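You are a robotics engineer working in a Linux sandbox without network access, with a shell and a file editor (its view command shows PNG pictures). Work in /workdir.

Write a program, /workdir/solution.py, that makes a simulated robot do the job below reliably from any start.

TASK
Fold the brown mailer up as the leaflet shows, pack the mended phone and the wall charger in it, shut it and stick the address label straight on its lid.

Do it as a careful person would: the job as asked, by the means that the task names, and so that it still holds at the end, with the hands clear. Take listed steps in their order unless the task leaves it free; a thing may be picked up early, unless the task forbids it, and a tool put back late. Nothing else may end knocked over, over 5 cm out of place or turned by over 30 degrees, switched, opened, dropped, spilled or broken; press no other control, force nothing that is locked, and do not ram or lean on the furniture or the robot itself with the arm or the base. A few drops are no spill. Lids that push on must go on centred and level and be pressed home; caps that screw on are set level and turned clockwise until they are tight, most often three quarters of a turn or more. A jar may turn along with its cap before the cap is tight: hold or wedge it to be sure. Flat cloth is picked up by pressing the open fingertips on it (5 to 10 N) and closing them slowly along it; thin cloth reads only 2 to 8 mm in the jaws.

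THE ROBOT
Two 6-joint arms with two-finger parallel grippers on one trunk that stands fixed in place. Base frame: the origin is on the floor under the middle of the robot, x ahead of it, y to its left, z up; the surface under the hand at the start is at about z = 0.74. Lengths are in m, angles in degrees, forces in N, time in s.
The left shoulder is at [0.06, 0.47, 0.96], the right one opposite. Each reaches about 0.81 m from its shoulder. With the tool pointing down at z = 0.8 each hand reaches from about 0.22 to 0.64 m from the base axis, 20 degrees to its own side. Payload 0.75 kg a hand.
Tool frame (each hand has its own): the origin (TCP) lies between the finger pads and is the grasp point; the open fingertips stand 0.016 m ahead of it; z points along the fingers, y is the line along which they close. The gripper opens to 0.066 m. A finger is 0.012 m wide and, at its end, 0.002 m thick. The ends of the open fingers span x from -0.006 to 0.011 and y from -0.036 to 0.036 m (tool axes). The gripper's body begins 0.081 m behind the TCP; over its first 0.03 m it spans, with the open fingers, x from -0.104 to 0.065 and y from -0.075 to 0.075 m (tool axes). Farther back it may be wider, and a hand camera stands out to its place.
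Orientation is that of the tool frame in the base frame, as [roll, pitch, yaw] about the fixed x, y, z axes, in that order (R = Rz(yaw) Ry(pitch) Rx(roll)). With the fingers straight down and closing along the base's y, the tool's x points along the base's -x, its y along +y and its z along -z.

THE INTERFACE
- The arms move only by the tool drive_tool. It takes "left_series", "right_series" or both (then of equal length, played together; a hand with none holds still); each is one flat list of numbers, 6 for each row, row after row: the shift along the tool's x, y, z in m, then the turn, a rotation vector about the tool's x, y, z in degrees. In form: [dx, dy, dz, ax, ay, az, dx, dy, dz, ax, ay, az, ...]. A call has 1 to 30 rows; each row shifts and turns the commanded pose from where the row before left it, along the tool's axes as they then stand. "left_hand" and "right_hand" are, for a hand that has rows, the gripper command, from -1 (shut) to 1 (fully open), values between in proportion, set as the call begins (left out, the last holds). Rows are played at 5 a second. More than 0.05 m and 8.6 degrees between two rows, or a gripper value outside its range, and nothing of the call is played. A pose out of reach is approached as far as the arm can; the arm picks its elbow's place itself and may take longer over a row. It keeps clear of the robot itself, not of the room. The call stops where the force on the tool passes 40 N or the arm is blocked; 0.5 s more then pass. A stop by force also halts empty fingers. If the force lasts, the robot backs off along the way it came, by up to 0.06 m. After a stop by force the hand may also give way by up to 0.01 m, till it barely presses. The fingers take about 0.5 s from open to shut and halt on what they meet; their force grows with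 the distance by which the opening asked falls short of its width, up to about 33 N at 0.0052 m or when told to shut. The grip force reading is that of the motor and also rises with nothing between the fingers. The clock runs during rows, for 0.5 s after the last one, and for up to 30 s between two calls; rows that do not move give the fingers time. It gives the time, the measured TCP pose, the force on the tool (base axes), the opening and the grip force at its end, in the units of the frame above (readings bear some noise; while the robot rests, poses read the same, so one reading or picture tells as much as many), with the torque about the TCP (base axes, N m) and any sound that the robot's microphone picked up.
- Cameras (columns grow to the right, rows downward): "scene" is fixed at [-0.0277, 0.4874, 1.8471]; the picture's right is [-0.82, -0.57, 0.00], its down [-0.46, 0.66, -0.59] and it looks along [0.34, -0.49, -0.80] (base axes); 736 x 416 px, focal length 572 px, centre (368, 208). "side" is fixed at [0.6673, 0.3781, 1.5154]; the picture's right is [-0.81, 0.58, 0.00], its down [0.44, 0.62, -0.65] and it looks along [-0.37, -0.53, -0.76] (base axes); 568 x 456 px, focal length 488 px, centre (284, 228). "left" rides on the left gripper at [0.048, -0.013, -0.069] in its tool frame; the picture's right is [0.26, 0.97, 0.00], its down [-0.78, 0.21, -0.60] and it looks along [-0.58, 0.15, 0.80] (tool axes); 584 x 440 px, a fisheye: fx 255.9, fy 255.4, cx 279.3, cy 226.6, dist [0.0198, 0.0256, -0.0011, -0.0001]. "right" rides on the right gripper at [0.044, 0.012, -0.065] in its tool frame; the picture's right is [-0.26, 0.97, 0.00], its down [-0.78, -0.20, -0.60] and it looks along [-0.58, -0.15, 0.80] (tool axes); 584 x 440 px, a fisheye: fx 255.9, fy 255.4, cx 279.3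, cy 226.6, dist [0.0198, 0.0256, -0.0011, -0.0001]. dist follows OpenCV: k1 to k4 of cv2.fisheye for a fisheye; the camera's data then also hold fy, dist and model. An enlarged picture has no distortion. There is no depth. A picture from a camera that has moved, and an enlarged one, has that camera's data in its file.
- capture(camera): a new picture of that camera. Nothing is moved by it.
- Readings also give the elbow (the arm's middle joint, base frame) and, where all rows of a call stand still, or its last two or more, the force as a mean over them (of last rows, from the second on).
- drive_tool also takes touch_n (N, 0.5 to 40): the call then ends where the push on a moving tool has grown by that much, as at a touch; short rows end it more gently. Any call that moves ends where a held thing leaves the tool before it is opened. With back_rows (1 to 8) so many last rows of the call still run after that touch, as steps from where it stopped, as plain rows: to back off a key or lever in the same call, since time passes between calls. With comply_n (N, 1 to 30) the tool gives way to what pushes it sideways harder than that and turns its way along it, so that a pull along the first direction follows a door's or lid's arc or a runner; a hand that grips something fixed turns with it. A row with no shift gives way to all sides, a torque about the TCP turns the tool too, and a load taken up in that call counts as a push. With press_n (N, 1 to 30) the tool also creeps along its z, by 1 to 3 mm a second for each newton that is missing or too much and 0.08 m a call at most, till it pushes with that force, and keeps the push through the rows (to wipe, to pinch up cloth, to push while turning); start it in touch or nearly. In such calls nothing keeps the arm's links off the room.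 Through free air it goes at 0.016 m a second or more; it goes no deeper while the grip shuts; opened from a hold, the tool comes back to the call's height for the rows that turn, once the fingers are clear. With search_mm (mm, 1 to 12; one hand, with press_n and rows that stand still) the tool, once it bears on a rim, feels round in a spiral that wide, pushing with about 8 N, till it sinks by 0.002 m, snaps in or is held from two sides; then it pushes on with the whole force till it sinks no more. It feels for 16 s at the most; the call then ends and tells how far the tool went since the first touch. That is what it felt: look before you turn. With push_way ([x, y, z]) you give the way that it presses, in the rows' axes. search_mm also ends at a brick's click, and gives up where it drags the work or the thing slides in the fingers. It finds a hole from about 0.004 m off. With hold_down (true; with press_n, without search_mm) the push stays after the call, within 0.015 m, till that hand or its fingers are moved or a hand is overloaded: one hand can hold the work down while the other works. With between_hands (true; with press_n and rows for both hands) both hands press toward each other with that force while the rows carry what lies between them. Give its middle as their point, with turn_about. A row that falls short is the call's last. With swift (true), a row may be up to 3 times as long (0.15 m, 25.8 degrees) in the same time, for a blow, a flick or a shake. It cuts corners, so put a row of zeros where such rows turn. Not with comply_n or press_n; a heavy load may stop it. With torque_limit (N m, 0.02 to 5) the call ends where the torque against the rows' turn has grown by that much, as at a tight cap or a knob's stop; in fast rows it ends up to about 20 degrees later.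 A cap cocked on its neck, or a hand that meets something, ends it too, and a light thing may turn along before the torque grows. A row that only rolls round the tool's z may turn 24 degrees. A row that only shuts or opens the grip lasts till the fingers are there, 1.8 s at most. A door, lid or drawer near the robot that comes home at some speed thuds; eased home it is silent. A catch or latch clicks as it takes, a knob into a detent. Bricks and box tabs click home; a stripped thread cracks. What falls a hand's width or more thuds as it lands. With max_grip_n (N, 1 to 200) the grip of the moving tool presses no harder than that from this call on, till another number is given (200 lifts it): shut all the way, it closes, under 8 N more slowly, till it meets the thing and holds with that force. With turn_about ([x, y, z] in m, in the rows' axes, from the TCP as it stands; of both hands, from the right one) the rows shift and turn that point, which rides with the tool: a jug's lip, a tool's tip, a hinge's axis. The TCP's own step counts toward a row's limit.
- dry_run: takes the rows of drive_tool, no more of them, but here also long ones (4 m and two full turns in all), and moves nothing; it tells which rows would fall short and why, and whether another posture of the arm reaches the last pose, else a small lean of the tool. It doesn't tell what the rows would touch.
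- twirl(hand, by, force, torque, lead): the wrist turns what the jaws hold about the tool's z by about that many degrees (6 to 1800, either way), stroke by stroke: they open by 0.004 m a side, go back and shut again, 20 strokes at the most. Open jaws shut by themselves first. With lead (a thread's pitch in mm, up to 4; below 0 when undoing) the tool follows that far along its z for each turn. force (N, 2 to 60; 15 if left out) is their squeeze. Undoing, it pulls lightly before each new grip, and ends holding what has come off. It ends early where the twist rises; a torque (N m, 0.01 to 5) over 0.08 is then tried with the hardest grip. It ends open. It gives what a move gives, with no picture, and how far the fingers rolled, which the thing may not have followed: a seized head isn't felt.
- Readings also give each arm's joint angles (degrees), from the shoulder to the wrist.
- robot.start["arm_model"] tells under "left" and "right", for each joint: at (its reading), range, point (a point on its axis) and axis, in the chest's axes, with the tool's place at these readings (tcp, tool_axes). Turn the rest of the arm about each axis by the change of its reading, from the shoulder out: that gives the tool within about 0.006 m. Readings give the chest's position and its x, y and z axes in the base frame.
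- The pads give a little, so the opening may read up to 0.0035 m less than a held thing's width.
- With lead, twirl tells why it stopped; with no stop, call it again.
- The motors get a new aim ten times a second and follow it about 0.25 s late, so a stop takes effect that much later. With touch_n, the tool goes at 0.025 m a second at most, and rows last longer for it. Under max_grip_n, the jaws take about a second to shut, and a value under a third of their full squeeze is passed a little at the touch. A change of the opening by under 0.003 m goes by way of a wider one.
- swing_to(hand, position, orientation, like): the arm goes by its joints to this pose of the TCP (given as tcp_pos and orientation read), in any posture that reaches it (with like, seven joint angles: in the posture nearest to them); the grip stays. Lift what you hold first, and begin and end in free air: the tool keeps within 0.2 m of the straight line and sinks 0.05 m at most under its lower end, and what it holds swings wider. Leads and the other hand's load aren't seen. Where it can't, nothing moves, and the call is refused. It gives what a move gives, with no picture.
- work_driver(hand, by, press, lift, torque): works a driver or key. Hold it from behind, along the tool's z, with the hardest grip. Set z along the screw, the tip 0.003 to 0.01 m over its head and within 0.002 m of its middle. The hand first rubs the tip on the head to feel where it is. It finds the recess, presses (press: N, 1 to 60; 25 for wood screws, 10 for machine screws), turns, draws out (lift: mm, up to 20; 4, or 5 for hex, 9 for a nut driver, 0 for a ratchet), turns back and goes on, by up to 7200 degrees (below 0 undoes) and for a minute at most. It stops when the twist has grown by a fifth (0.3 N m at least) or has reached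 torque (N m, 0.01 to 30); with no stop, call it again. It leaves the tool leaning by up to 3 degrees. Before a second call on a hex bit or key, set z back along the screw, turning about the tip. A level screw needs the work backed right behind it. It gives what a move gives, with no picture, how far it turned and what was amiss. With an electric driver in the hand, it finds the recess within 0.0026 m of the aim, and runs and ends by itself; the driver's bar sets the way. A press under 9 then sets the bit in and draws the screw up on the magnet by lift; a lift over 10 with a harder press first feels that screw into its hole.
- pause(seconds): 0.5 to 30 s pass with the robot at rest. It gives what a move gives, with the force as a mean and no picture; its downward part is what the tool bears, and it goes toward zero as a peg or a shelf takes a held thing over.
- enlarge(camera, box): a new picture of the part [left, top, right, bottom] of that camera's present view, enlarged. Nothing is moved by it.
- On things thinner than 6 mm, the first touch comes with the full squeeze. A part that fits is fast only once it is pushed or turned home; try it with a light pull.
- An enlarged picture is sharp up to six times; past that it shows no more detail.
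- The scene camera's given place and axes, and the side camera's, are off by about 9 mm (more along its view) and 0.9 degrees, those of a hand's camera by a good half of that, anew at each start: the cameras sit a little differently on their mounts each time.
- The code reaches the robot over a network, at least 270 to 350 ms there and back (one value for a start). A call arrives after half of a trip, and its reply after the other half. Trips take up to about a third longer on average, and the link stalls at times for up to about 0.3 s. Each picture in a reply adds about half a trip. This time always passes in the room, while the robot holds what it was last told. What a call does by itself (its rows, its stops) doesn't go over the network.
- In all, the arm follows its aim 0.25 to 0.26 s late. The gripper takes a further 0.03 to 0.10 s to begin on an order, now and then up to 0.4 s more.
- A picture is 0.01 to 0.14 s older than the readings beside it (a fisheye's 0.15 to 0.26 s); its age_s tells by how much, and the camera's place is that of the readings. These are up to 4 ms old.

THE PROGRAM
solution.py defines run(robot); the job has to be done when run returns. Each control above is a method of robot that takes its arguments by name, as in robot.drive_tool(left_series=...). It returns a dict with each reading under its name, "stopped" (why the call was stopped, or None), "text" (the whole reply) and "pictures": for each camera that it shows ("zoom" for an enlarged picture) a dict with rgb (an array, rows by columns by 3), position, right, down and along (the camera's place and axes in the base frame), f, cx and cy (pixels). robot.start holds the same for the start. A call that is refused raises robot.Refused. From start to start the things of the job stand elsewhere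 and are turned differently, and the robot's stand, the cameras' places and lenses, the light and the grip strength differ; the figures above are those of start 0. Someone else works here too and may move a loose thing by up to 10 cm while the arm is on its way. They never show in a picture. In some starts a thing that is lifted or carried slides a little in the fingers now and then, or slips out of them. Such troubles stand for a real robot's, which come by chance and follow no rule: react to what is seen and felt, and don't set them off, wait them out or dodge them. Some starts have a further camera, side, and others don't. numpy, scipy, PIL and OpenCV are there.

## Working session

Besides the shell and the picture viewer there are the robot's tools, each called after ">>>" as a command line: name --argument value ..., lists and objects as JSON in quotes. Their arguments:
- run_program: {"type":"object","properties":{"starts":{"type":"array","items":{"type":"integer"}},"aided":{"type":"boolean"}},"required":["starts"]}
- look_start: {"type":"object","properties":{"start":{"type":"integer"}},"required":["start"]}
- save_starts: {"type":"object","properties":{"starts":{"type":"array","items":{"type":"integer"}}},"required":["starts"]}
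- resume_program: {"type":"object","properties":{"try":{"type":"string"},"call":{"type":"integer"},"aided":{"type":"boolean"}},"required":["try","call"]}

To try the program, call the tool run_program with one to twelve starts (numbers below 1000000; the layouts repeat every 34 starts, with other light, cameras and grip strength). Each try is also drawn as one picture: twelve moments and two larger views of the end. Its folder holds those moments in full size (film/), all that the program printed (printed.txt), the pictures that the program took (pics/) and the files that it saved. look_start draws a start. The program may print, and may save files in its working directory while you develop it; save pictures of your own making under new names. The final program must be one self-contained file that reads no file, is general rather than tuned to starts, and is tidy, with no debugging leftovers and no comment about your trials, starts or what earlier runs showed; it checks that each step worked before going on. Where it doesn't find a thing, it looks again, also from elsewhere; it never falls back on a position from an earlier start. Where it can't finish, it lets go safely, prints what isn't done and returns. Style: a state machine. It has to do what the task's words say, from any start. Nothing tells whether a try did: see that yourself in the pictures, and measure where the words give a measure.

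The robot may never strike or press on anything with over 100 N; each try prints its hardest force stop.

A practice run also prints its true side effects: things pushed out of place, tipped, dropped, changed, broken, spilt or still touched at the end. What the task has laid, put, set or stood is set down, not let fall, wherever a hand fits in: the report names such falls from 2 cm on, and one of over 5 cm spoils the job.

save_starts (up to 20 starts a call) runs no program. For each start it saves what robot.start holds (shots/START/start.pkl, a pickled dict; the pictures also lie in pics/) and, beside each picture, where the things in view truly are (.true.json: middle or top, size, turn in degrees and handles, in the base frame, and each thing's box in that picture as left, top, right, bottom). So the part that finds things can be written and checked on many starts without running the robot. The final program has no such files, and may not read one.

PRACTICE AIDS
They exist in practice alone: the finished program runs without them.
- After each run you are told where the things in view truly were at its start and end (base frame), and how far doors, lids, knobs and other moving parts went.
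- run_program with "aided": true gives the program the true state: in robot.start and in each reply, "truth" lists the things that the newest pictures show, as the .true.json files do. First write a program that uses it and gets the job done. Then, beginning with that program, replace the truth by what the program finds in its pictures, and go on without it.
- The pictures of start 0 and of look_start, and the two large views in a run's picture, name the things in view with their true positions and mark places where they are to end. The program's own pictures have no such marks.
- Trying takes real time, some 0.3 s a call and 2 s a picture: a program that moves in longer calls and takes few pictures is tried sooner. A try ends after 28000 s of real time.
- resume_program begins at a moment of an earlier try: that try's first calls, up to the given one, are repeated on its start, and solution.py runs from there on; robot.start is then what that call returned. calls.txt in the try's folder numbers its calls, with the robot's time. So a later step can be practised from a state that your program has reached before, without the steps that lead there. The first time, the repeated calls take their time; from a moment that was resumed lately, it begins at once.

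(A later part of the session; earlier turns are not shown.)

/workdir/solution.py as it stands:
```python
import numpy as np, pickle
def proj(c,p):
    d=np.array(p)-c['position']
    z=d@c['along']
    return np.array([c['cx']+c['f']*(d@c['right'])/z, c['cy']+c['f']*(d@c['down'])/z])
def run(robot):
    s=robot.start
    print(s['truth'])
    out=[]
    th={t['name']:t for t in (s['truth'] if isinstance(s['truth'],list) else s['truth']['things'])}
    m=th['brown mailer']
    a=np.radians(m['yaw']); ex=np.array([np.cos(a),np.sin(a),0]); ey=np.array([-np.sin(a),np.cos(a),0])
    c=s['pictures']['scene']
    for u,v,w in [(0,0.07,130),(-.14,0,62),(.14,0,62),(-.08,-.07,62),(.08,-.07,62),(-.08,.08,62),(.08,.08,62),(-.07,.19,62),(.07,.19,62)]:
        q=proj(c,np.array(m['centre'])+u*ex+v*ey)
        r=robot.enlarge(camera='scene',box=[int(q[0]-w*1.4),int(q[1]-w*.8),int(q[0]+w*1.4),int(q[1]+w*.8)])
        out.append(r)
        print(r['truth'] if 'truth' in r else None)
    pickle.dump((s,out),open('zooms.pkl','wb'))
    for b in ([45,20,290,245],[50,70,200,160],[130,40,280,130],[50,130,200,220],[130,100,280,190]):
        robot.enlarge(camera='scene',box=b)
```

```bash
cd /workdir; ls runs/004_start7 runs/004_start6; python3 - <<'E'
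import cv2,numpy as np,pickle,json,glob
ims=[cv2.imread(f'runs/004_start7/pics/0{i}_zoom.png') for i in range(10,15)]
cv2.imwrite('view/a.png',np.vstack([np.hstack(ims[i:i+2]) for i in (1,3)]))
# box-frame geometry from truths
acc={}
for i in range(34):
    th={}
    for c in ['scene','right','left','side']:
        d=json.load(open(f'shots/{i}/pics/000_{c}.true.json'))
        for x in d['things']: th[x['name']]=x
    m=th['brown mailer']; a=np.radians(m['yaw'])
    R=np.array([[np.cos(a),np.sin(a),0],[-np.sin(a),np.cos(a),0],[0,0,1]])
    for n,x in th.items():
        if n.startswith('brown mailer '):
            for k in ('centre','pivot','top','handles'):
                if k in x: acc.setdefault((n[13:],k),[]).append(R@(np.array(x[k]).reshape(-1,3)[0]-m['centre']))
for k in sorted(acc): print(k,len(acc[k]),np.round(np.mean(acc[k],0)*1000,1))
E
```

```text
runs/004_start6:
calls.txt
film
film.png
pics
printed.txt
solution.py
zooms.pkl

runs/004_start7:
calls.txt
film
film.png
pics
printed.txt
solution.py
zooms.pkl[ WARN:0@0.040] global loadsave.cpp:275 findDecoder imread_('runs/004_start7/pics/011_zoom.png'): can't open/read file: check file path/integrity
Traceback (most recent call last):
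  File "<stdin>", line 3, in <module>
ValueError: all the input arrays must have same number of dimensions, but the array at index 0 has 1 dimension(s) and the array at index 1 has 3 dimension(s)
```

View /workdir/view/a.png

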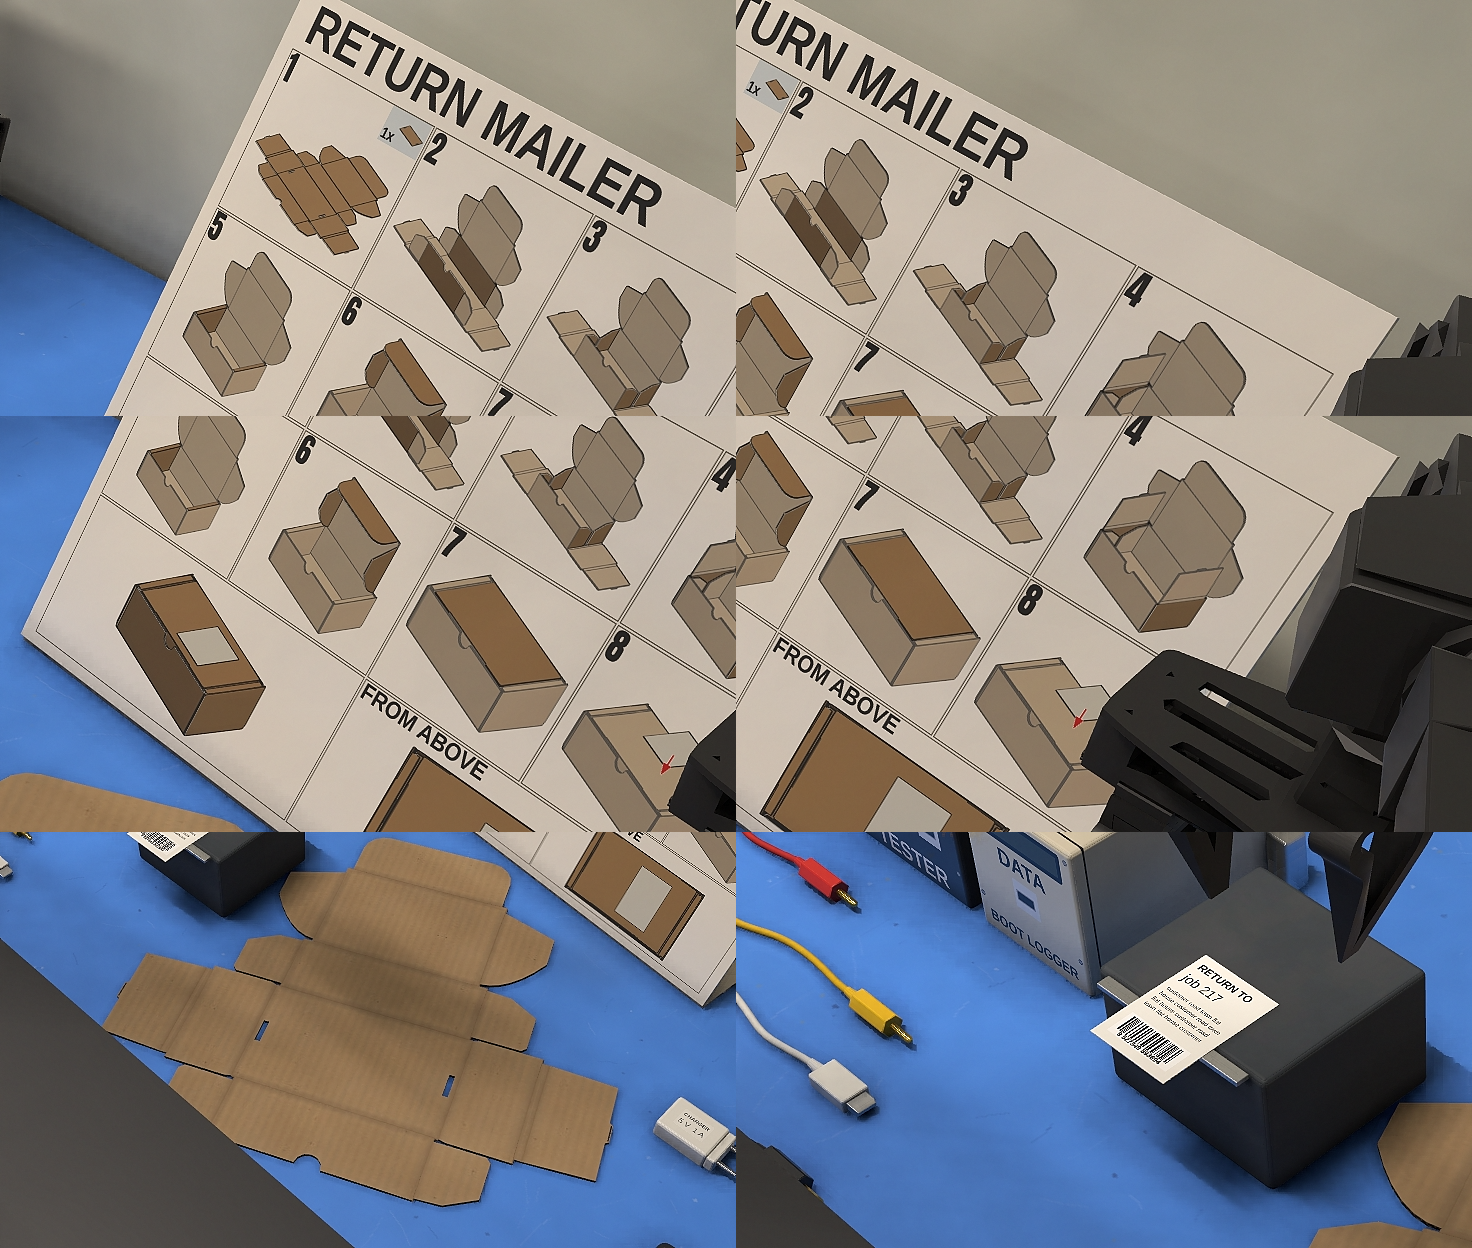

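```bash
cd /workdir; ls runs/004_start7/pics runs/004_start6/pics | tr '\n' ' '; cat runs/004_start7/calls.txt | tail -3; python3 - <<'E'
import cv2,numpy as np,pickle,json,glob
acc={}
for i in range(34):
    th={}
    for c in ['scene','right','left','side']:
        d=json.load(open(f'shots/{i}/pics/000_{c}.true.json'))
        for x in d['things']: th[x['name']]=x
    m=th['brown mailer']; a=np.radians(m['yaw'])
    R=np.array([[np.cos(a),np.sin(a),0],[-np.sin(a),np.cos(a),0],[0,0,1]])
    for n,x in th.items():
        if n.startswith('brown mailer '):
            for k in ('centre','pivot','top','handles'):
                if k in x: acc.setdefault((n[13:],k),[]).append(R@(np.array(x[k]).reshape(-1,3)[0]-m['centre']))
for k in sorted(acc): print(k,len(acc[k]),np.round(np.mean(acc[k],0)*1000,1))
E
```

```text
runs/004_start6/pics: 000_left.json 000_left.png 000_right.json 000_right.png 000_scene.json 000_scene.png 000_side.json 000_side.png 001_zoom.json 001_zoom.png 002_zoom.json 002_zoom.png 003_zoom.json 003_zoom.png 004_zoom.json 004_zoom.png 005_zoom.json 005_zoom.png 006_zoom.json 006_zoom.png 007_zoom.json 007_zoom.png 008_zoom.json 008_zoom.png 009_zoom.json 009_zoom.png 010_zoom.json 010_zoom.png 011_zoom.json 011_zoom.png 013_zoom.json 013_zoom.png 014_zoom.json 014_zoom.png 015_zoom.json 015_zoom.png  runs/004_start7/pics: 000_left.json 000_left.png 000_right.json 000_right.png 000_scene.json 000_scene.png 000_side.json 000_side.png 001_zoom.json 001_zoom.png 002_zoom.json 002_zoom.png 003_zoom.json 003_zoom.png 004_zoom.json 004_zoom.png 005_zoom.json 005_zoom.png 006_zoom.json 006_zoom.png 007_zoom.json 007_zoom.png 008_zoom.json 008_zoom.png 009_zoom.json 009_zoom.png 010_zoom.json 010_zoom.png 012_zoom.json 012_zoom.png 013_zoom.json 013_zoom.png 014_zoom.json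 014_zoom.png 015_zoom.json 015_zoom.png 12 6.5 s enlarge
13 7.0 s enlarge
14 7.5 s enlarge
('back wall', 'centre') 27 [-0.  81.1  0. ]
('back wall', 'pivot') 27 [-0.  51.5  0. ]
('front wall', 'centre') 19 [  0.1 -80.7   0. ]
('front wall', 'pivot') 19 [  0.1 -51.6   0. ]
('inside', 'top') 34 [-0.1  4.   2. ]
('left back ear', 'centre') 31 [-1.074e+02  7.960e+01  1.000e-01]
('left back ear', 'handles') 31 [-1.244e+02  7.580e+01  1.000e-01]
('left back ear', 'pivot') 31 [-84.9  81.7   0.1]
('left front ear', 'centre') 24 [-107.5  -79.4    0. ]
('left front ear', 'handles') 24 [-124.5  -75.6    0. ]
('left front ear', 'pivot') 24 [-85.  -81.7   0. ]
('left inner wall', 'centre') 30 [-1.827e+02 -1.000e-01  1.000e-01]
('left inner wall', 'handles') 30 [-2.043e+02 -1.000e-01  1.000e-01]
('left inner wall', 'pivot') 30 [-1.541e+02  0.000e+00  1.000e-01]
('left lid wing', 'centre') 20 [-9.840e+01  1.605e+02  1.000e-01]
('left lid wing', 'handles') 20 [-1.192e+02  1.707e+02  1.000e-01]
('left lid wing', 'pivot') 20 [-7.710e+01  1.588e+02  1.000e-01]
('left outer wall', 'centre') 32 [-118.   -0.    0.]
('left outer wall', 'pivot') 32 [-88.4   0.    0. ]
('left wall top', 'centre') 32 [-1.508e+02 -0.000e+00  1.000e-01]
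('left wall top', 'pivot') 32 [-1.473e+02 -0.000e+00  1.000e-01]
('lid', 'centre') 15 [ -0.2 160.5   0. ]
('lid', 'pivot') 15 [-2.000e-01  1.106e+02  1.000e-01]
('right back ear', 'centre') 23 [107.5  79.5   0. ]
('right back ear', 'handles') 23 [124.5  75.7   0. ]
('right back ear', 'pivot') 23 [85.  81.6  0. ]
('right front ear', 'centre') 17 [107.5 -79.7   0. ]
('right front ear', 'handles') 17 [124.4 -75.6   0. ]
('right front ear', 'pivot') 17 [ 85.  -81.8   0. ]
('right inner wall', 'centre') 27 [182.8  -0.    0. ]
('right inner wall', 'handles') 27 [ 2.044e+02 -1.000e-01  0.000e+00]
('right inner wall', 'pivot') 27 [ 1.542e+02 -1.000e-01  0.000e+00]
('right lid wing', 'centre') 15 [ 98.5 160.8   0. ]
('right lid wing', 'handles') 15 [119.  170.9   0. ]
('right lid wing', 'pivot') 15 [ 76.8 158.8   0. ]
('right outer wall', 'centre') 22 [118.1  -0.    0. ]
('right outer wall', 'pivot') 22 [88.3 -0.1  0. ]
('right wall top', 'centre') 26 [ 1.509e+02 -1.000e-01  0.000e+00]
('right wall top', 'pivot') 26 [ 1.474e+02 -1.000e-01  0.000e+00]
('tuck flap', 'centre') 6 [-8.000e-01  2.361e+02  2.000e-01]
('tuck flap', 'handles') 6 [-7.000e-01  2.541e+02  2.000e-01]
('tuck flap', 'pivot') 6 [-7.000e-01  2.102e+02  2.000e-01]
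```

```bash
cd /workdir; python3 - <<'E'
import cv2,numpy as np,pickle,json,glob
ims=[cv2.imread(f'runs/004_start7/pics/0{i}_zoom.png') for i in range(12,16)]
cv2.imwrite('view/a.png',np.vstack([np.hstack(ims[i:i+2]) for i in (0,2)]))
s,out=pickle.load(open('runs/004_start6/zooms.pkl','rb'))
m=[t for t in s['truth'] if t['name']=='brown mailer'][0]
a=np.radians(m['yaw']); ex=np.array([np.cos(a),np.sin(a),0]); ey=np.array([-np.sin(a),np.cos(a),0])
S=3500
U,V=np.meshgrid(np.arange(-.24,.24,1/S),np.arange(.29,-.14,-1/S))
P=np.array(m['centre'])+U[...,None]*ex+V[...,None]*ey
res=np.zeros(U.shape+(3,),np.uint8)
for r in out:
    c=r['pictures']['zoom']; d=P-c['position']; z=d@c['along']
    x=(c['cx']+c['f']*(d@c['right'])/z).astype('f4'); y=(c['cy']+c['f']*(d@c['down'])/z).astype('f4')
    im=cv2.remap(c['rgb'],x,y,cv2.INTER_CUBIC); h,w=c['rgb'].shape[:2]
    ok=(x>2)&(y>2)&(x<w-3)&(y<h-3); res[ok]=im[ok]
cv2.imwrite('view/blank.png',res[:,:,::-1])
E
```

```text
(no output)
```

View /workdir/view/a.png

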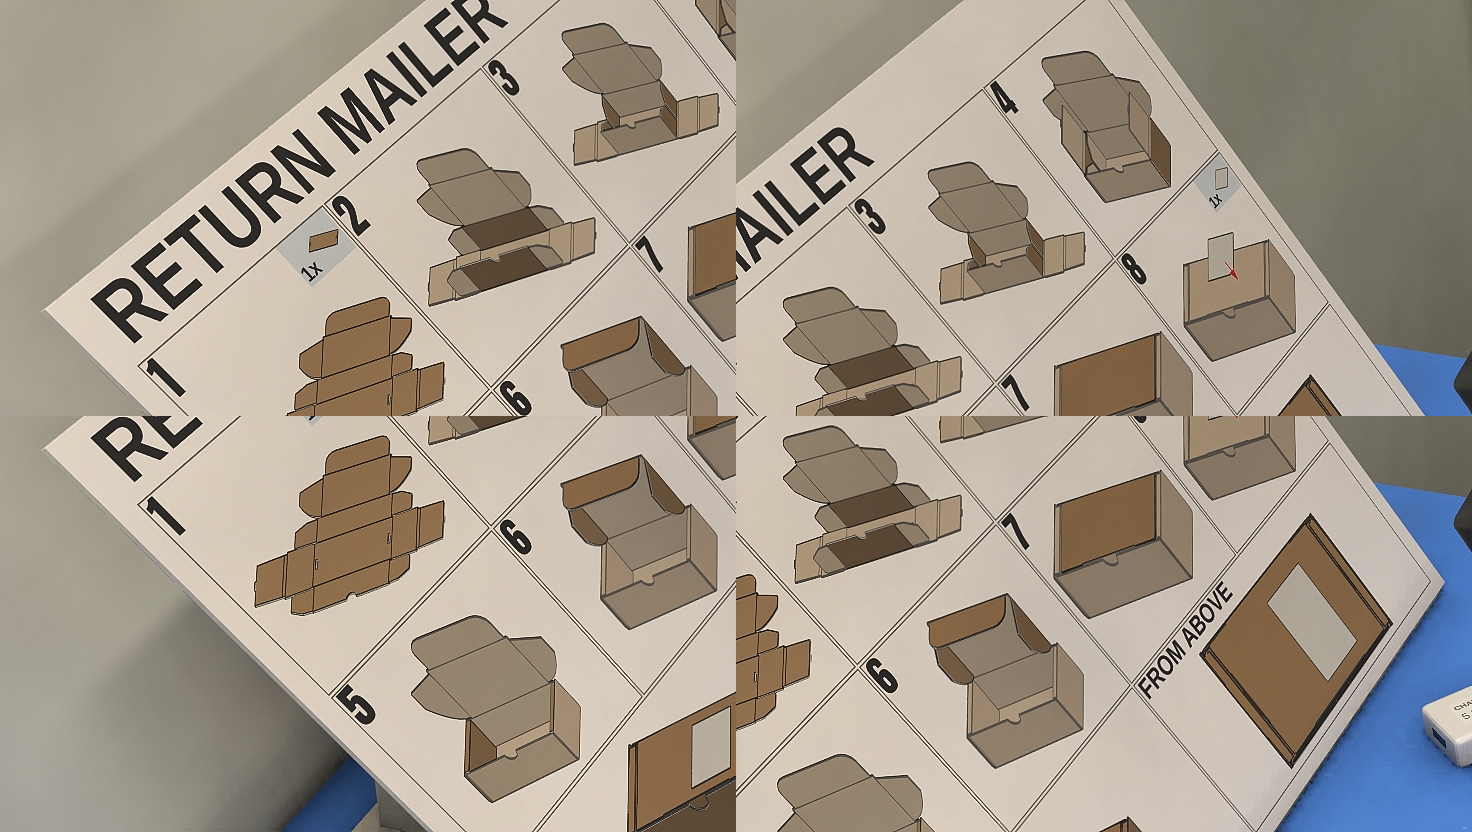

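View /workdir/view/blank.png

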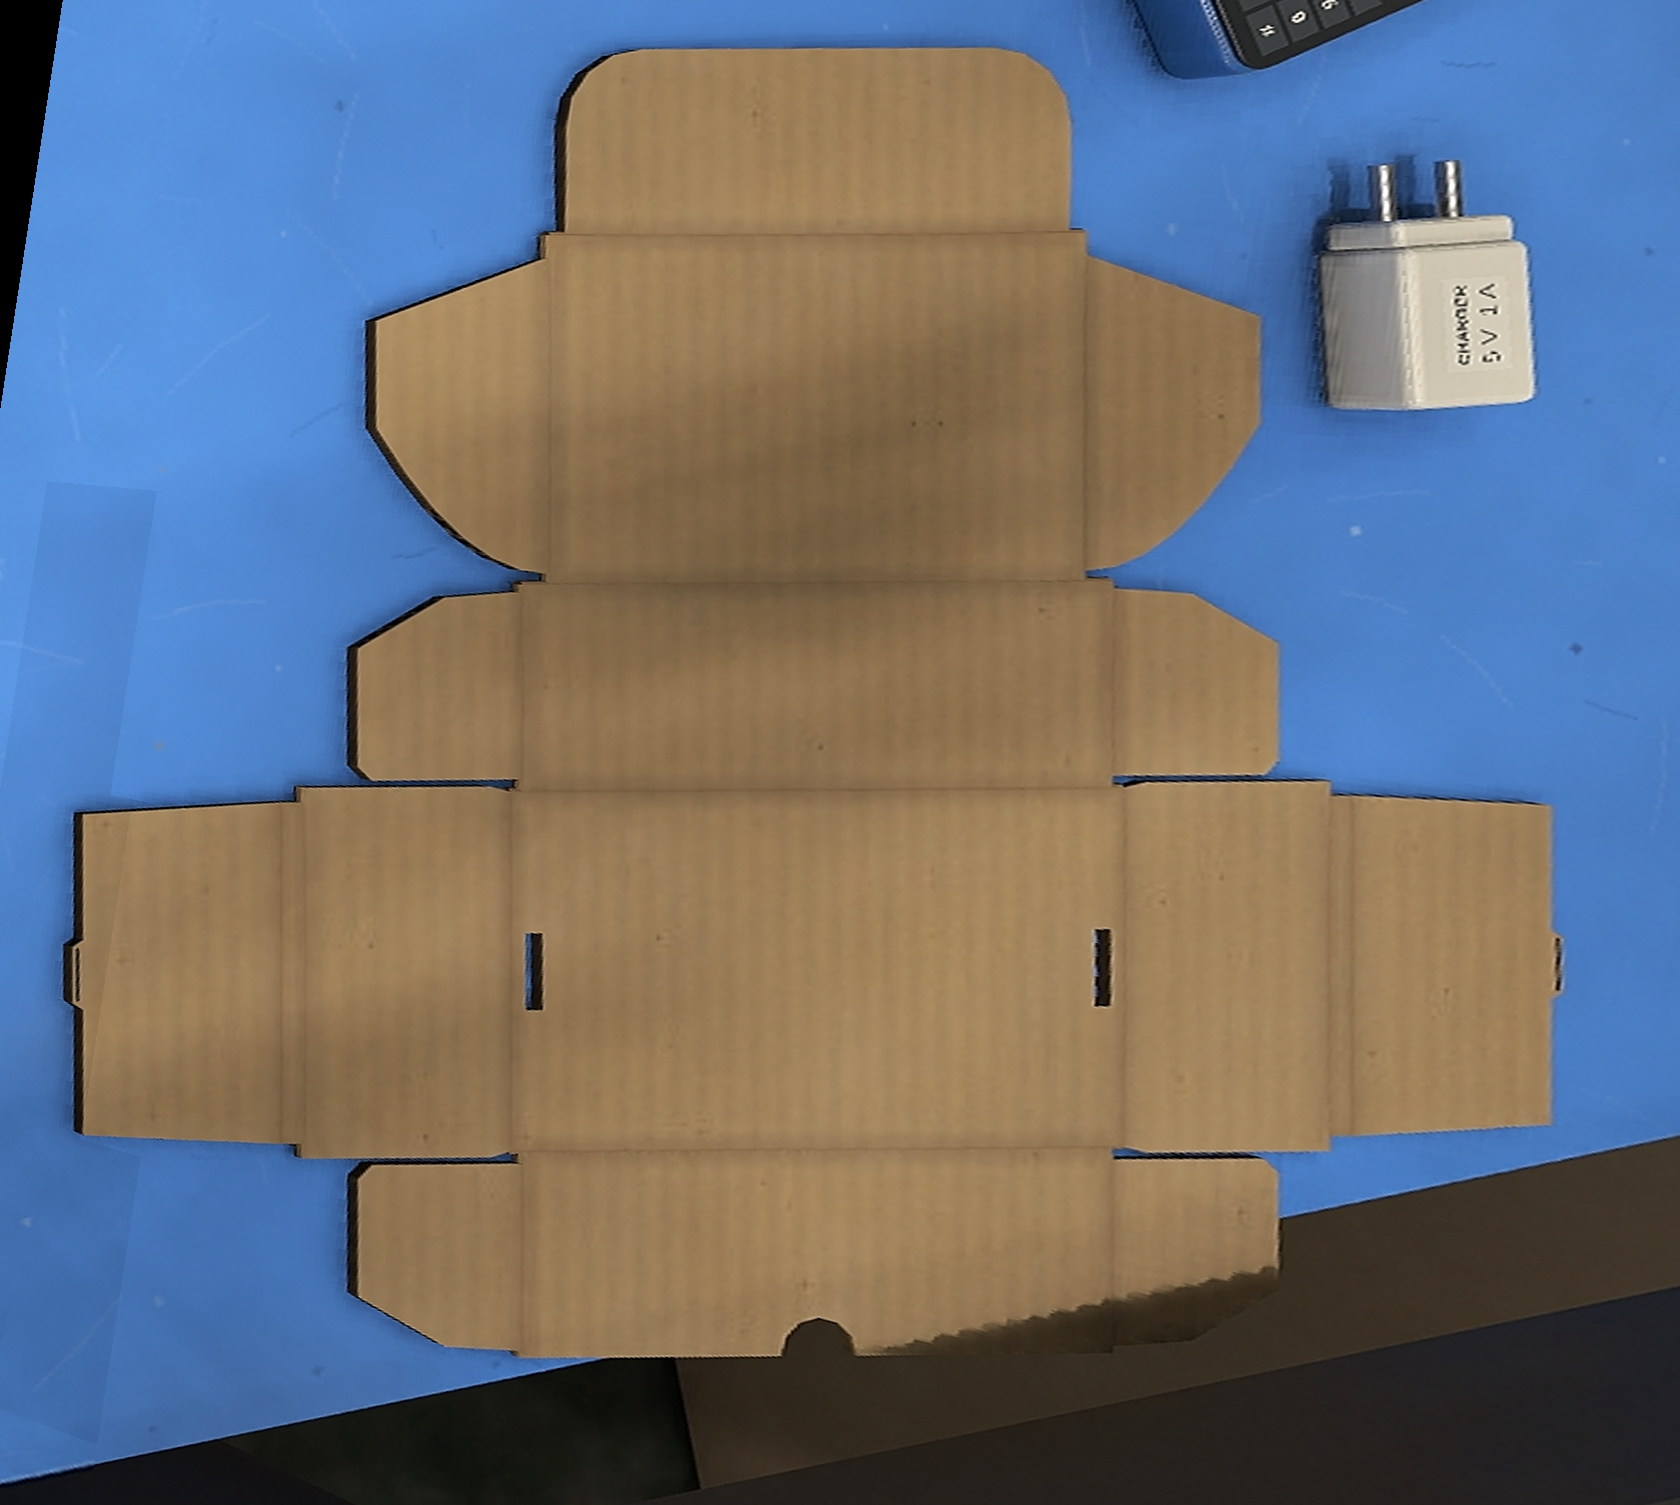

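```bash
mkdir -p /workdir/src /workdir/exp; cd /workdir
cat > src/dev0.py <<'E'
import numpy as np, pickle, cv2
from scipy.spatial.transform import Rotation as Rot
np.set_printoptions(precision=4,suppress=True,linewidth=160)
SIDES=('left','right')
def unit(v):
    v=np.asarray(v,float); return v/np.linalg.norm(v)
def pose(p,R):
    T=np.eye(4); T[:3,:3]=R; T[:3,3]=p; return T
def axes(z,y):
    z=unit(z); y=unit(np.asarray(y,float)-z*np.dot(y,z)); return np.column_stack([np.cross(y,z),y,z])
def rotv(R): return Rot.from_matrix(R).as_rotvec()
def rot(v): return Rot.from_rotvec(v).as_matrix()
def proj(c,p):
    d=np.array(p)-c['position']; z=d@c['along']
    return np.array([c['cx']+c['f']*(d@c['right'])/z, c['cy']+c['f']*(d@c['down'])/z])
class Rig:
    def __init__(s,robot):
        s.robot=robot; s.last=robot.start; s.log=[]; s.truth={}
        s.take(robot.start)
        s.cmd={h:s.read(h) for h in SIDES}
        s.cams={k:v for k,v in robot.start.get('pictures',{}).items()}
    def take(s,r,tag=''):
        if 'left_tcp_pos' in r: s.last=r
        for t in r.get('truth') or []: s.truth[t['name'].replace('brown mailer ','')]=t
        s.log.append((tag,r)); return r
    def read(s,h):
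        return pose(s.last[h+'_tcp_pos'],Rot.from_euler('xyz',s.last[h+'_orientation'],degrees=True).as_matrix())
    def rows(s,A,Ts):
        out=[]
        for B in Ts:
            out+=list(A[:3,:3].T@(B[:3,3]-A[:3,3]))+list(np.degrees(rotv(A[:3,:3].T@B[:3,:3]))); A=B
        return [float(x) for x in out]
    def move(s,step=0.03,turn=7,settle=0,**kw):
        way={h:kw.pop(h) for h in SIDES if h in kw}
        way={h:(w if isinstance(w,list) else [w]) for h,w in way.items()}
        n=max(len(w) for w in way.values())
        way={h:w+[w[-1]]*(n-len(w)) for h,w in way.items()}
        seq={h:[] for h in way}; cur={h:s.cmd[h] for h in way}
        for i in range(n):
            m=max(1,*[int(np.ceil(max(np.linalg.norm(way[h][i][:3,3]-cur[h][:3,3])/step,np.degrees(np.linalg.norm(rotv(cur[h][:3,:3].T@way[h][i][:3,:3])))/turn)-1e-6)) for h in way])
            for h in way:
                A,B=cur[h],way[h][i]; w=rotv(A[:3,:3].T@B[:3,:3])
                seq[h]+=[pose(A[:3,3]+(B[:3,3]-A[:3,3])*k/m,A[:3,:3]@rot(w*k/m)) for k in range(1,m+1)]; cur[h]=B
        for h in way: seq[h]+=[seq[h][-1]]*settle
        N=len(next(iter(seq.values())))
        for i in range(0,N,30):
            a={h+'_series':s.rows(s.cmd[h],seq[h][i:i+30]) for h in way}
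            r=s.take(s.robot.drive_tool(**a,**kw),'move')
            for h in way: s.cmd[h]=seq[h][i:i+30][-1]
            if r['stopped']: print('STOP',r['stopped']); break
        return r
    def show(s,h,tag=''):
        T=s.read(h); C=s.cmd[h]
        print(tag,h,'t',s.last['t'],'read',T[:3,3],'err mm',np.round((T[:3,3]-C[:3,3])*1000,1),'deg',np.round(np.degrees(rotv(T[:3,:3]@C[:3,:3].T)),1),'F',s.last[h+'_force'],'gap',s.last[h+'_finger_gap'])
    def cap(s,c,tag=''):
        return s.take(s.robot.capture(camera=c),tag)
    def zoom(s,c,p,w,tag=''):
        if c not in s.cams: s.cams[c]=s.cap(c)['pictures'][c]
        cam=s.cams[c]; q=proj(cam,p); H,W=cam['rgb'].shape[:2]
        w=min(w*cam['f']/((np.array(p)-cam['position'])@cam['along']),W/2-1); h=w*H/W
        x=np.clip(q[0],w,W-w); y=np.clip(q[1],h,H-h)
        return s.take(s.robot.enlarge(camera=c,box=[int(x-w),int(y-h),int(x+w),int(y+h)]),tag)
    def angles(s,tag=''):
        m=s.truth['brown mailer']
        print(tag,'box',m['centre'],m['yaw'],m['tilt'],{k:v['now'] for k,v in s.truth.items() if abs(v.get('now',0))>0.6})
    def box(s):
        m=s.truth['brown mailer']; return pose([m['centre'][0],m['centre'][1],0.74],rot([0,0,np.radians(m['yaw'])]))
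    def save(s): pickle.dump(s.log,open('log.pkl','wb'))
E
cat > exp/e1.py <<'E'
def run(robot):
    g=Rig(robot)
    try:
        D=axes([0,0,-1],[0,1,0])
        r=g.move(left=pose([0.33,0.25,1.05],D),right=pose([0.33,-0.25,1.0],D)); print(r['text']); print(r.keys(),r['pictures'].keys())
        for i in range(3):
            g.move(left=g.cmd['left'],right=g.cmd['right']); g.show('left'); g.show('right')
        for d in ([0,0,.002],[0,0,.002],[0,0,.002],[0,0,.002],[0,0,-.002],[0,0,-.002],[0,0,-.002],[0,0,-.002],[.002,0,0],[.002,0,0],[.002,0,0],[-.002,0,0],[-.002,0,0],[-.002,0,0],[0,.002,0],[0,.002,0],[0,.002,0],[0,-.002,0],[0,-.002,0],[0,-.002,0]):
            T=g.cmd['right'].copy(); T[:3,3]+=d; g.move(right=T); g.show('right',str(d))
        g.move(left=pose([0.25,0.45,1.1],D),right=pose([0.33,-0.15,0.85],D),right_hand=-1); g.show('right')
        cam=g.cams['scene']
        for k,(gp,ang) in enumerate([(-1,0),(1,0),(1,90),(-1,90)]):
            p=np.array([0.33,-0.12,0.83]); v=unit(p-cam['position']); z=unit(np.array([0,0,-1])-v*(-v[2]))
            z=unit(z*1+np.array([0,0,-.6]))
            R=axes(z,np.cross(z,v)); 
            if R[1,1]<0: R=R@rot([0,0,np.pi])
            R=R@rot([0,0,np.radians(ang)])
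            g.move(right=pose(p,R),right_hand=gp,settle=3); g.show('right')
            g.zoom('scene',p-z*0.07,0.25); g.zoom('side',p-z*0.07,0.18); g.zoom('scene',p-z*0.03,0.12);g.cap('right')
    finally: g.save()
E
cat src/dev0.py exp/e1.py > solution.py
```

```text
(no output)
```

>>> run_program --starts '[6]' --aided true

```text
start 6: the program ran to its end; ended at 48 s after 45 calls; force stops 0; side effects: none; picture: runs/005_start6/film.png
truly, at the start (base frame, m): brown mailer middle [0.294, -0.075, 0.741], turned -101.0 degrees; mended phone middle [0.556, -0.274, 0.748], turned 102.0 degrees; brown mailer inside top [0.298, -0.075, 0.743], turned -101.0 degrees; wall charger middle [0.453, -0.272, 0.749], turned -8.0 degrees; address label middle [0.497, 0.265, 0.815], turned -94.0 degrees; brown mailer left outer wall middle [0.317, 0.041, 0.741], turned to -0.0 degrees (shut 90.0, open 0.0); brown mailer left wall top middle [0.323, 0.073, 0.741], turned to -0.0 degrees (shut 90.0, open 0.0); brown mailer left back ear middle [0.393, 0.015, 0.741], turned to 0.0 degrees (shut 90.0, open 0.0); brown mailer left inner wall middle [0.329, 0.105, 0.741], turned to -0.0 degrees (shut 90.0, open 0.0); brown mailer left front ear middle [0.237, 0.046, 0.741], turned to -0.0 degrees (shut 90.0, open 0.0); brown mailer back wall middle [0.373, -0.09, 0.741], turned to -0.0 degrees (shut 90.0, open 0.0); brown mailer left lid wing middle [0.471, -0.009, 0.741], turned to 0.0 degrees (shut 90.0, open 0.0); brown mailer front wall middle [0.215, -0.059, 0.741], turned to 0.0 degrees (shut 90.0, open 0.0); brown mailer lid middle [0.451, -0.106, 0.741], turned to -0.0 degrees (shut 90.0, open 0.0); brown mailer right lid wing middle [0.432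, -0.203, 0.741], turned to 0.0 degrees (shut 90.0, open 0.0); brown mailer right back ear middle [0.351, -0.195, 0.741], turned to 0.0 degrees (shut 90.0, open 0.0)
truly, at the end (base frame, m): brown mailer middle [0.294, -0.075, 0.741], turned -101.0 degrees; mended phone middle [0.556, -0.274, 0.748], turned 102.0 degrees; brown mailer inside top [0.298, -0.075, 0.743], turned -101.0 degrees; wall charger middle [0.453, -0.272, 0.749], turned -8.0 degrees; address label middle [0.497, 0.265, 0.815], turned -94.0 degrees; brown mailer back wall middle [0.373, -0.09, 0.741], turned to -0.0 degrees (shut 90.0, open 0.0); brown mailer right back ear middle [0.351, -0.195, 0.741], turned to 0.0 degrees (shut 90.0, open 0.0); brown mailer right outer wall middle [0.271, -0.19, 0.741], turned to -0.0 degrees (shut 90.0, open 0.0); brown mailer right wall top middle [0.264, -0.223, 0.741], turned to -0.0 degrees (shut 90.0, open 0.0); brown mailer lid middle [0.451, -0.106, 0.741], turned to -0.0 degrees (shut 90.0, open 0.0); brown mailer right lid wing middle [0.432, -0.203, 0.741], turned to 0.0 degrees (shut 90.0, open 0.0); brown mailer front wall middle [0.215, -0.059, 0.741], turned to 0.0 degrees (shut 90.0, open 0.0); brown mailer right front ear middle [0.195, -0.164, 0.741], turned to -0.0 degrees (shut 90.0, open 0.0); brown mailer right inner wall middle [0.258, -0.254, 0.741], turned to -0.0 degrees (shut 90.0, open 0.0); brown mailer left back ear middle [0.393, 0.015, 0.741], turned to 0.0 degrees (shut 90.0, open 0.0); brown mailer left outer wall middle [0.317, 0.041, 0.741], turned to -0.0 degrees (shut 90.0, open 0.0)
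truly, parts that move: brown mailer left outer wall turns from 90 (shut) to 0 (open) degrees: -0 at the start, -0 to -0 on the way, -0 at the end; brown mailer left wall top turns from 90 (shut) to 0 (open) degrees: -0 at the start, -0 to -0 on the way, -0 at the end; brown mailer left back ear turns from 90 (shut) to 0 (open) degrees: 0 at the start, 0 to 0 on the way, 0 at the end; brown mailer left inner wall turns from 90 (shut) to 0 (open) degrees: -0 at the start, -0 to -0 on the way, -0 at the end; brown mailer left front ear turns from 90 (shut) to 0 (open) degrees: -0 at the start, -0 to -0 on the way, -0 at the end; brown mailer back wall turns from 90 (shut) to 0 (open) degrees: -0 at the start, -0 to -0 on the way, -0 at the end; brown mailer left lid wing turns from 90 (shut) to 0 (open) degrees: 0 at the start, 0 to 0 on the way, 0 at the end; brown mailer front wall turns from 90 (shut) to 0 (open) degrees: 0 at the start, 0 to 0 on the way, 0 at the end
 0. ] F [1.1, 0.4, -1.1] gap 0.0661
[0, 0, -0.002] right t 12.8 read [ 0.3313 -0.2512  1.0019] err mm [ 1.3 -1.2 -0.1] deg [-0.1 -0.3 -0. ] F [3.4, 1.8, 1.5] gap 0.0661
[0, 0, -0.002] right t 13.8 read [ 0.3323 -0.2506  1.0019] err mm [ 2.3 -0.6  1.9] deg [ 0.1 -0.6  0. ] F [2.9, 1.8, 2.7] gap 0.0661
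[0.002, 0, 0] right t 14.8 read [ 0.3322 -0.2506  1.0017] err mm [ 0.2 -0.6  1.7] deg [ 0.1 -0.6  0. ] F [1.1, 0.8, 2.2] gap 0.0661
[0.002, 0, 0] right t 15.9 read [ 0.3321 -0.2507  1.0011] err mm [-1.9 -0.7  1.1] deg [-0.  -0.4 -0. ] F [-4.1, -3.2, -1.5] gap 0.0661
[0.002, 0, 0] right t 16.9 read [ 0.3324 -0.2506  0.9994] err mm [-3.6 -0.6 -0.6] deg [-0.2 -0.2 -0. ] F [-5.8, -2.5, -2.8] gap 0.0661
[-0.002, 0, 0] right t 17.9 read [ 0.3325 -0.2505  0.9995] err mm [-1.5 -0.5 -0.5] deg [-0.2 -0.2 -0. ] F [-4.5, -3.0, -2.4] gap 0.0661
[-0.002, 0, 0] right t 18.9 read [ 0.3326 -0.2504  0.9996] err mm [ 0.6 -0.4 -0.4] deg [-0.2 -0.2 -0. ] F [0.7, 0.9, -0.4] gap 0.0661
[-0.002, 0, 0] right t 20.0 read [ 0.3327 -0.2503  0.9993] err mm [ 2.7 -0.3 -0.7] deg [-0.1 -0.3 -0. ] F [6.2, 3.7, 3.0] gap 0.0661
[0, 0.002, 0] right t 21.0 read [ 0.3319 -0.2494  0.9988] err mm [ 1.9 -1.4 -1.2] deg [-0.2 -0.3 -0. ] F [4.2, 2.4, 0.5] gap 0.0661
[0, 0.002, 0] right t 22.0 read [ 0.3313 -0.2491  0.999 ] err mm [ 1.3 -3.1 -1. ] deg [-0.2 -0.3 -0. ] F [0.9, 0.3, -1.3] gap 0.0661
[0, 0.002, 0] right t 23.1 read [ 0.3304 -0.2476  0.999 ] err mm [ 0.4 -3.6 -1. ] deg [-0.2 -0.3 -0.1] F [-1.8, -2.2, -1.3] gap 0.0661
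[0, -0.002, 0] right t 24.1 read [ 0.3301 -0.2472  0.9991] err mm [ 0.1 -1.2 -0.9] deg [-0.2 -0.3 -0. ] F [0.1, 0.4, -0.2] gap 0.0661
[0, -0.002, 0] right t 25.1 read [ 0.3301 -0.2472  0.9991] err mm [ 0.1  0.8 -0.9] deg [-0.2 -0.3 -0. ] F [1.0, 1.5, 0.4] gap 0.0661
[0, -0.002, 0] right t 26.1 read [ 0.3302 -0.2474  0.9991] err mm [ 0.2  2.6 -0.9] deg [-0.2 -0.3 -0. ] F [3.6, 4.7, 0.1] gap 0.0661
 right t 28.6 read [ 0.3313 -0.1561  0.8494] err mm [ 1.3 -6.1 -0.6] deg [-0.7 -0.1 -0.1] F [-4.6, -7.4, -0.2] gap 0.0
 right t 32.2 read [ 0.331  -0.1198  0.8267] err mm [ 1.   0.2 -3.3] deg [-0.9 -0.2 -0.1] F [3.6, 6.2, -1.0] gap 0.0
 right t 36.2 read [ 0.3309 -0.12    0.8266] err mm [ 0.9  0.  -3.4] deg [-0.7 -0.1  0.1] F [3.6, 4.9, -1.1] gap 0.0661
 right t 42.2 read [ 0.3302 -0.1211  0.8263] err mm [ 0.2 -1.1 -3.7] deg [-0.8 -0.2  0.7] F [2.1, 3.2, -0.9] gap 0.0661
 right t 46.1 read [ 0.3306 -0.1215  0.8265] err mm [ 0.6 -1.5 -3.5] deg [-0.8 -0.1  0.1] F [2.3, 2.3, -2.3] gap 0.0
```

```bash
cd /workdir; d=$(ls -d runs/* | tail -1); echo $d; cat $d/printed.txt; ls $d/pics | grep png | tr '\n' ' '
```

```text
runs/005_start6
t: 2.4
left_tcp_pos: [0.3316, 0.2484, 1.0486]
left_orientation: [-179.6, -0.2, -179.8]
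left_force: [5.5, -3.7, 1.1]
left_torque: [0.01, -0.05, 0.09]
left_finger_gap: 0.066
left_finger_force: 0.1
left_joint angles: [39.0, -1.7, 0.0, 94.3, 0.4, 87.3, 39.1]
left_elbow: [0.0987, 0.4391, 1.2599]
right_tcp_pos: [0.3318, -0.2516, 0.9983]
right_orientation: [-179.6, -0.3, -179.9]
right_force: [6.7, 5.4, 1.9]
right_torque: [-0.01, 0.06, 0.08]
right_finger_gap: 0.0661
right_finger_force: 0.0
right_joint angles: [38.8, -0.5, 0.0, 102.5, -0.1, 78.5, 38.7]
right_elbow: [0.1071, -0.4349, 1.2587]
left joints allow a turn about the tool's z of: [210.0, -130.0]
right joints allow a turn about the tool's z of: [130.0, -210.0]
chest position: [-0.0, 0.0001, 0.9598]
chest axes: [[1.0, 0.0, 0.0], [0.0, 1.0, 0.0], [0.0, 0.0, 1.0]]
dict_keys(['stopped', 'text', 't', 'left_tcp_pos', 'left_orientation', 'left_force', 'left_torque', 'left_finger_gap', 'left_finger_force', 'left_joint angles', 'left_elbow', 'right_tcp_pos', 'right_orientation', 'right_force', 'right_torque', 'right_finger_gap', 'right_finger_force', 'right_joint angles', 'right_elbow', "left joints allow a turn about the tool's z of", "right joints allow a turn about the tool's z of", 'chest position', 'chest axes', 'truth', 'pictures']) dict_keys([])
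 left t 3.5 read [0.3307 0.2491 1.0481] err mm [ 0.7 -0.9 -1.9] deg [-0.4  0.3  0. ] F [6.1, -5.6, 2.3] gap 0.066
 right t 3.5 read [ 0.3316 -0.2518  0.9981] err mm [ 1.6 -1.8 -1.9] deg [-0.4  0.3  0.1] F [7.4, 4.4, 1.4] gap 0.0661
 left t 4.5 read [0.3306 0.2492 1.0481] err mm [ 0.6 -0.8 -1.9] deg [-0.3  0.3  0. ] F [4.5, -5.0, 1.0] gap 0.066
 right t 4.5 read [ 0.3314 -0.2518  0.9981] err mm [ 1.4 -1.8 -1.9] deg [-0.4  0.3  0.1] F [7.4, 5.1, 0.8] gap 0.0661
 left t 5.5 read [0.3306 0.2493 1.048 ] err mm [ 0.6 -0.7 -2. ] deg [-0.3  0.3  0. ] F [5.1, -5.8, 2.0] gap 0.066
 right t 5.5 read [ 0.3313 -0.2519  0.998 ] err mm [ 1.3 -1.9 -2. ] deg [-0.4  0.3  0.1] F [6.9, 4.3, 2.1] gap 0.0661
[0, 0, 0.002] right t 6.6 read [ 0.3309 -0.252   0.9979] err mm [ 0.9 -2.  -4.1] deg [-0.5  0.5  0.1] F [3.4, 2.3, -1.3] gap 0.0661
[0, 0, 0.002] right t 7.6 read [ 0.3299 -0.2528  0.9982] err mm [-0.1 -2.8 -5.8] deg [-0.7  0.7  0.1] F [0.8, 0.2, -4.1] gap 0.0661
[0, 0, 0.002] right t 8.6 read [ 0.3292 -0.2538  0.9997] err mm [-0.8 -3.8 -6.3] deg [-0.9  0.8  0. ] F [1.2, 0.0, -3.4] gap 0.0661
[0, 0, 0.002] right t 9.6 read [ 0.3287 -0.2537  1.0013] err mm [-1.3 -3.7 -6.7] deg [-0.8  0.6  0. ] F [0.7, -0.8, -5.2] gap 0.0661
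[0, 0, -0.002] right t 10.7 read [ 0.3291 -0.2533  1.0019] err mm [-0.9 -3.3 -4.1] deg [-0.7  0.4  0. ] F [0.8, -1.1, -2.9] gap 0.0661
[0, 0, -0.002] right t 11.7 read [ 0.3302 -0.2523  1.0019] err mm [ 0.2 -2.3 -2.1] deg [-0.4  0.1  0. ] F [1.1, 0.4, -1.1] gap 0.0661
[0, 0, -0.002] right t 12.8 read [ 0.3313 -0.2512  1.0019] err mm [ 1.3 -1.2 -0.1] deg [-0.1 -0.3 -0. ] F [3.4, 1.8, 1.5] gap 0.0661
[0, 0, -0.002] right t 13.8 read [ 0.3323 -0.2506  1.0019] err mm [ 2.3 -0.6  1.9] deg [ 0.1 -0.6  0. ] F [2.9, 1.8, 2.7] gap 0.0661
[0.002, 0, 0] right t 14.8 read [ 0.3322 -0.2506  1.0017] err mm [ 0.2 -0.6  1.7] deg [ 0.1 -0.6  0. ] F [1.1, 0.8, 2.2] gap 0.0661
[0.002, 0, 0] right t 15.9 read [ 0.3321 -0.2507  1.0011] err mm [-1.9 -0.7  1.1] deg [-0.  -0.4 -0. ] F [-4.1, -3.2, -1.5] gap 0.0661
[0.002, 0, 0] right t 16.9 read [ 0.3324 -0.2506  0.9994] err mm [-3.6 -0.6 -0.6] deg [-0.2 -0.2 -0. ] F [-5.8, -2.5, -2.8] gap 0.0661
[-0.002, 0, 0] right t 17.9 read [ 0.3325 -0.2505  0.9995] err mm [-1.5 -0.5 -0.5] deg [-0.2 -0.2 -0. ] F [-4.5, -3.0, -2.4] gap 0.0661
[-0.002, 0, 0] right t 18.9 read [ 0.3326 -0.2504  0.9996] err mm [ 0.6 -0.4 -0.4] deg [-0.2 -0.2 -0. ] F [0.7, 0.9, -0.4] gap 0.0661
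[-0.002, 0, 0] right t 20.0 read [ 0.3327 -0.2503  0.9993] err mm [ 2.7 -0.3 -0.7] deg [-0.1 -0.3 -0. ] F [6.2, 3.7, 3.0] gap 0.0661
[0, 0.002, 0] right t 21.0 read [ 0.3319 -0.2494  0.9988] err mm [ 1.9 -1.4 -1.2] deg [-0.2 -0.3 -0. ] F [4.2, 2.4, 0.5] gap 0.0661
[0, 0.002, 0] right t 22.0 read [ 0.3313 -0.2491  0.999 ] err mm [ 1.3 -3.1 -1. ] deg [-0.2 -0.3 -0. ] F [0.9, 0.3, -1.3] gap 0.0661
[0, 0.002, 0] right t 23.1 read [ 0.3304 -0.2476  0.999 ] err mm [ 0.4 -3.6 -1. ] deg [-0.2 -0.3 -0.1] F [-1.8, -2.2, -1.3] gap 0.0661
[0, -0.002, 0] right t 24.1 read [ 0.3301 -0.2472  0.9991] err mm [ 0.1 -1.2 -0.9] deg [-0.2 -0.3 -0. ] F [0.1, 0.4, -0.2] gap 0.0661
[0, -0.002, 0] right t 25.1 read [ 0.3301 -0.2472  0.9991] err mm [ 0.1  0.8 -0.9] deg [-0.2 -0.3 -0. ] F [1.0, 1.5, 0.4] gap 0.0661
[0, -0.002, 0] right t 26.1 read [ 0.3302 -0.2474  0.9991] err mm [ 0.2  2.6 -0.9] deg [-0.2 -0.3 -0. ] F [3.6, 4.7, 0.1] gap 0.0661
 right t 28.6 read [ 0.3313 -0.1561  0.8494] err mm [ 1.3 -6.1 -0.6] deg [-0.7 -0.1 -0.1] F [-4.6, -7.4, -0.2] gap 0.0
 right t 32.2 read [ 0.331  -0.1198  0.8267] err mm [ 1.   0.2 -3.3] deg [-0.9 -0.2 -0.1] F [3.6, 6.2, -1.0] gap 0.0
 right t 36.2 read [ 0.3309 -0.12    0.8266] err mm [ 0.9  0.  -3.4] deg [-0.7 -0.1  0.1] F [3.6, 4.9, -1.1] gap 0.0661
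 right t 42.2 read [ 0.3302 -0.1211  0.8263] err mm [ 0.2 -1.1 -3.7] deg [-0.8 -0.2  0.7] F [2.1, 3.2, -0.9] gap 0.0661
 right t 46.1 read [ 0.3306 -0.1215  0.8265] err mm [ 0.6 -1.5 -3.5] deg [-0.8 -0.1  0.1] F [2.3, 2.3, -2.3] gap 0.0
000_left.png 000_right.png 000_scene.png 000_side.png 032_zoom.png 033_zoom.png 034_zoom.png 035_right.png 038_zoom.png 039_zoom.png 040_zoom.png 041_right.png 044_zoom.png 045_zoom.png 046_zoom.png 047_right.png 049_zoom.png 050_zoom.png 051_zoom.png 053_right.png 
```

```bash
cd /workdir; cat > tools/mont.py <<'E'
import sys,pickle,cv2,numpy as np,glob
def lastrun(k=-1): return sorted(glob.glob('/workdir/runs/*'))[k]
def pics(d):
    log=pickle.load(open(d+'/log.pkl','rb'))
    return [(tag,c,p,r) for tag,r in log for c,p in r.get('pictures',{}).items()]
def montage(ims,cols,w=640,h=None,out='/workdir/view/a.png',tags=None):
    h=h or int(max(w*i.shape[0]/i.shape[1] for i in ims)); cells=[]
    for k,i in enumerate(ims):
        s=min(w/i.shape[1],h/i.shape[0]); j=cv2.resize(i,None,fx=s,fy=s,interpolation=cv2.INTER_AREA if s<1 else cv2.INTER_CUBIC)
        c=np.zeros((h,w,3),np.uint8); c[:min(h,j.shape[0]),:min(w,j.shape[1])]=j[:h,:w]
        if tags: cv2.putText(c,str(tags[k]),(4,18),0,0.55,(255,255,0),2)
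        cells.append(c)
    while len(cells)%cols: cells.append(cells[0]*0)
    cv2.imwrite(out,np.vstack([np.hstack(cells[i:i+cols]) for i in range(0,len(cells),cols)])[:,:,::-1])
if __name__=='__main__':
    d=lastrun() if sys.argv[1]=='-' else glob.glob('/workdir/runs/'+sys.argv[1]+'*')[0]
    P=pics(d)[4 if len(pics(d))>4 and pics(d)[3][0]=='' and pics(d)[3][3] is pics(d)[0][3] else 0:]
    idx=np.arange(len(P)); idx=eval('idx['+sys.argv[2]+']'); cols=int(sys.argv[3]); w=int(sys.argv[4]) if len(sys.argv)>4 else 520
    gam=float(sys.argv[5]) if len(sys.argv)>5 else 0.8
    montage([(255*(P[i][2]['rgb']/255)**gam).astype(np.uint8) for i in idx],cols,w,tags=[f'{i} {P[i][0]}' for i in idx]); print(len(P))
E
python3 tools/mont.py - : 4 480 0.55
```

```text
20
```

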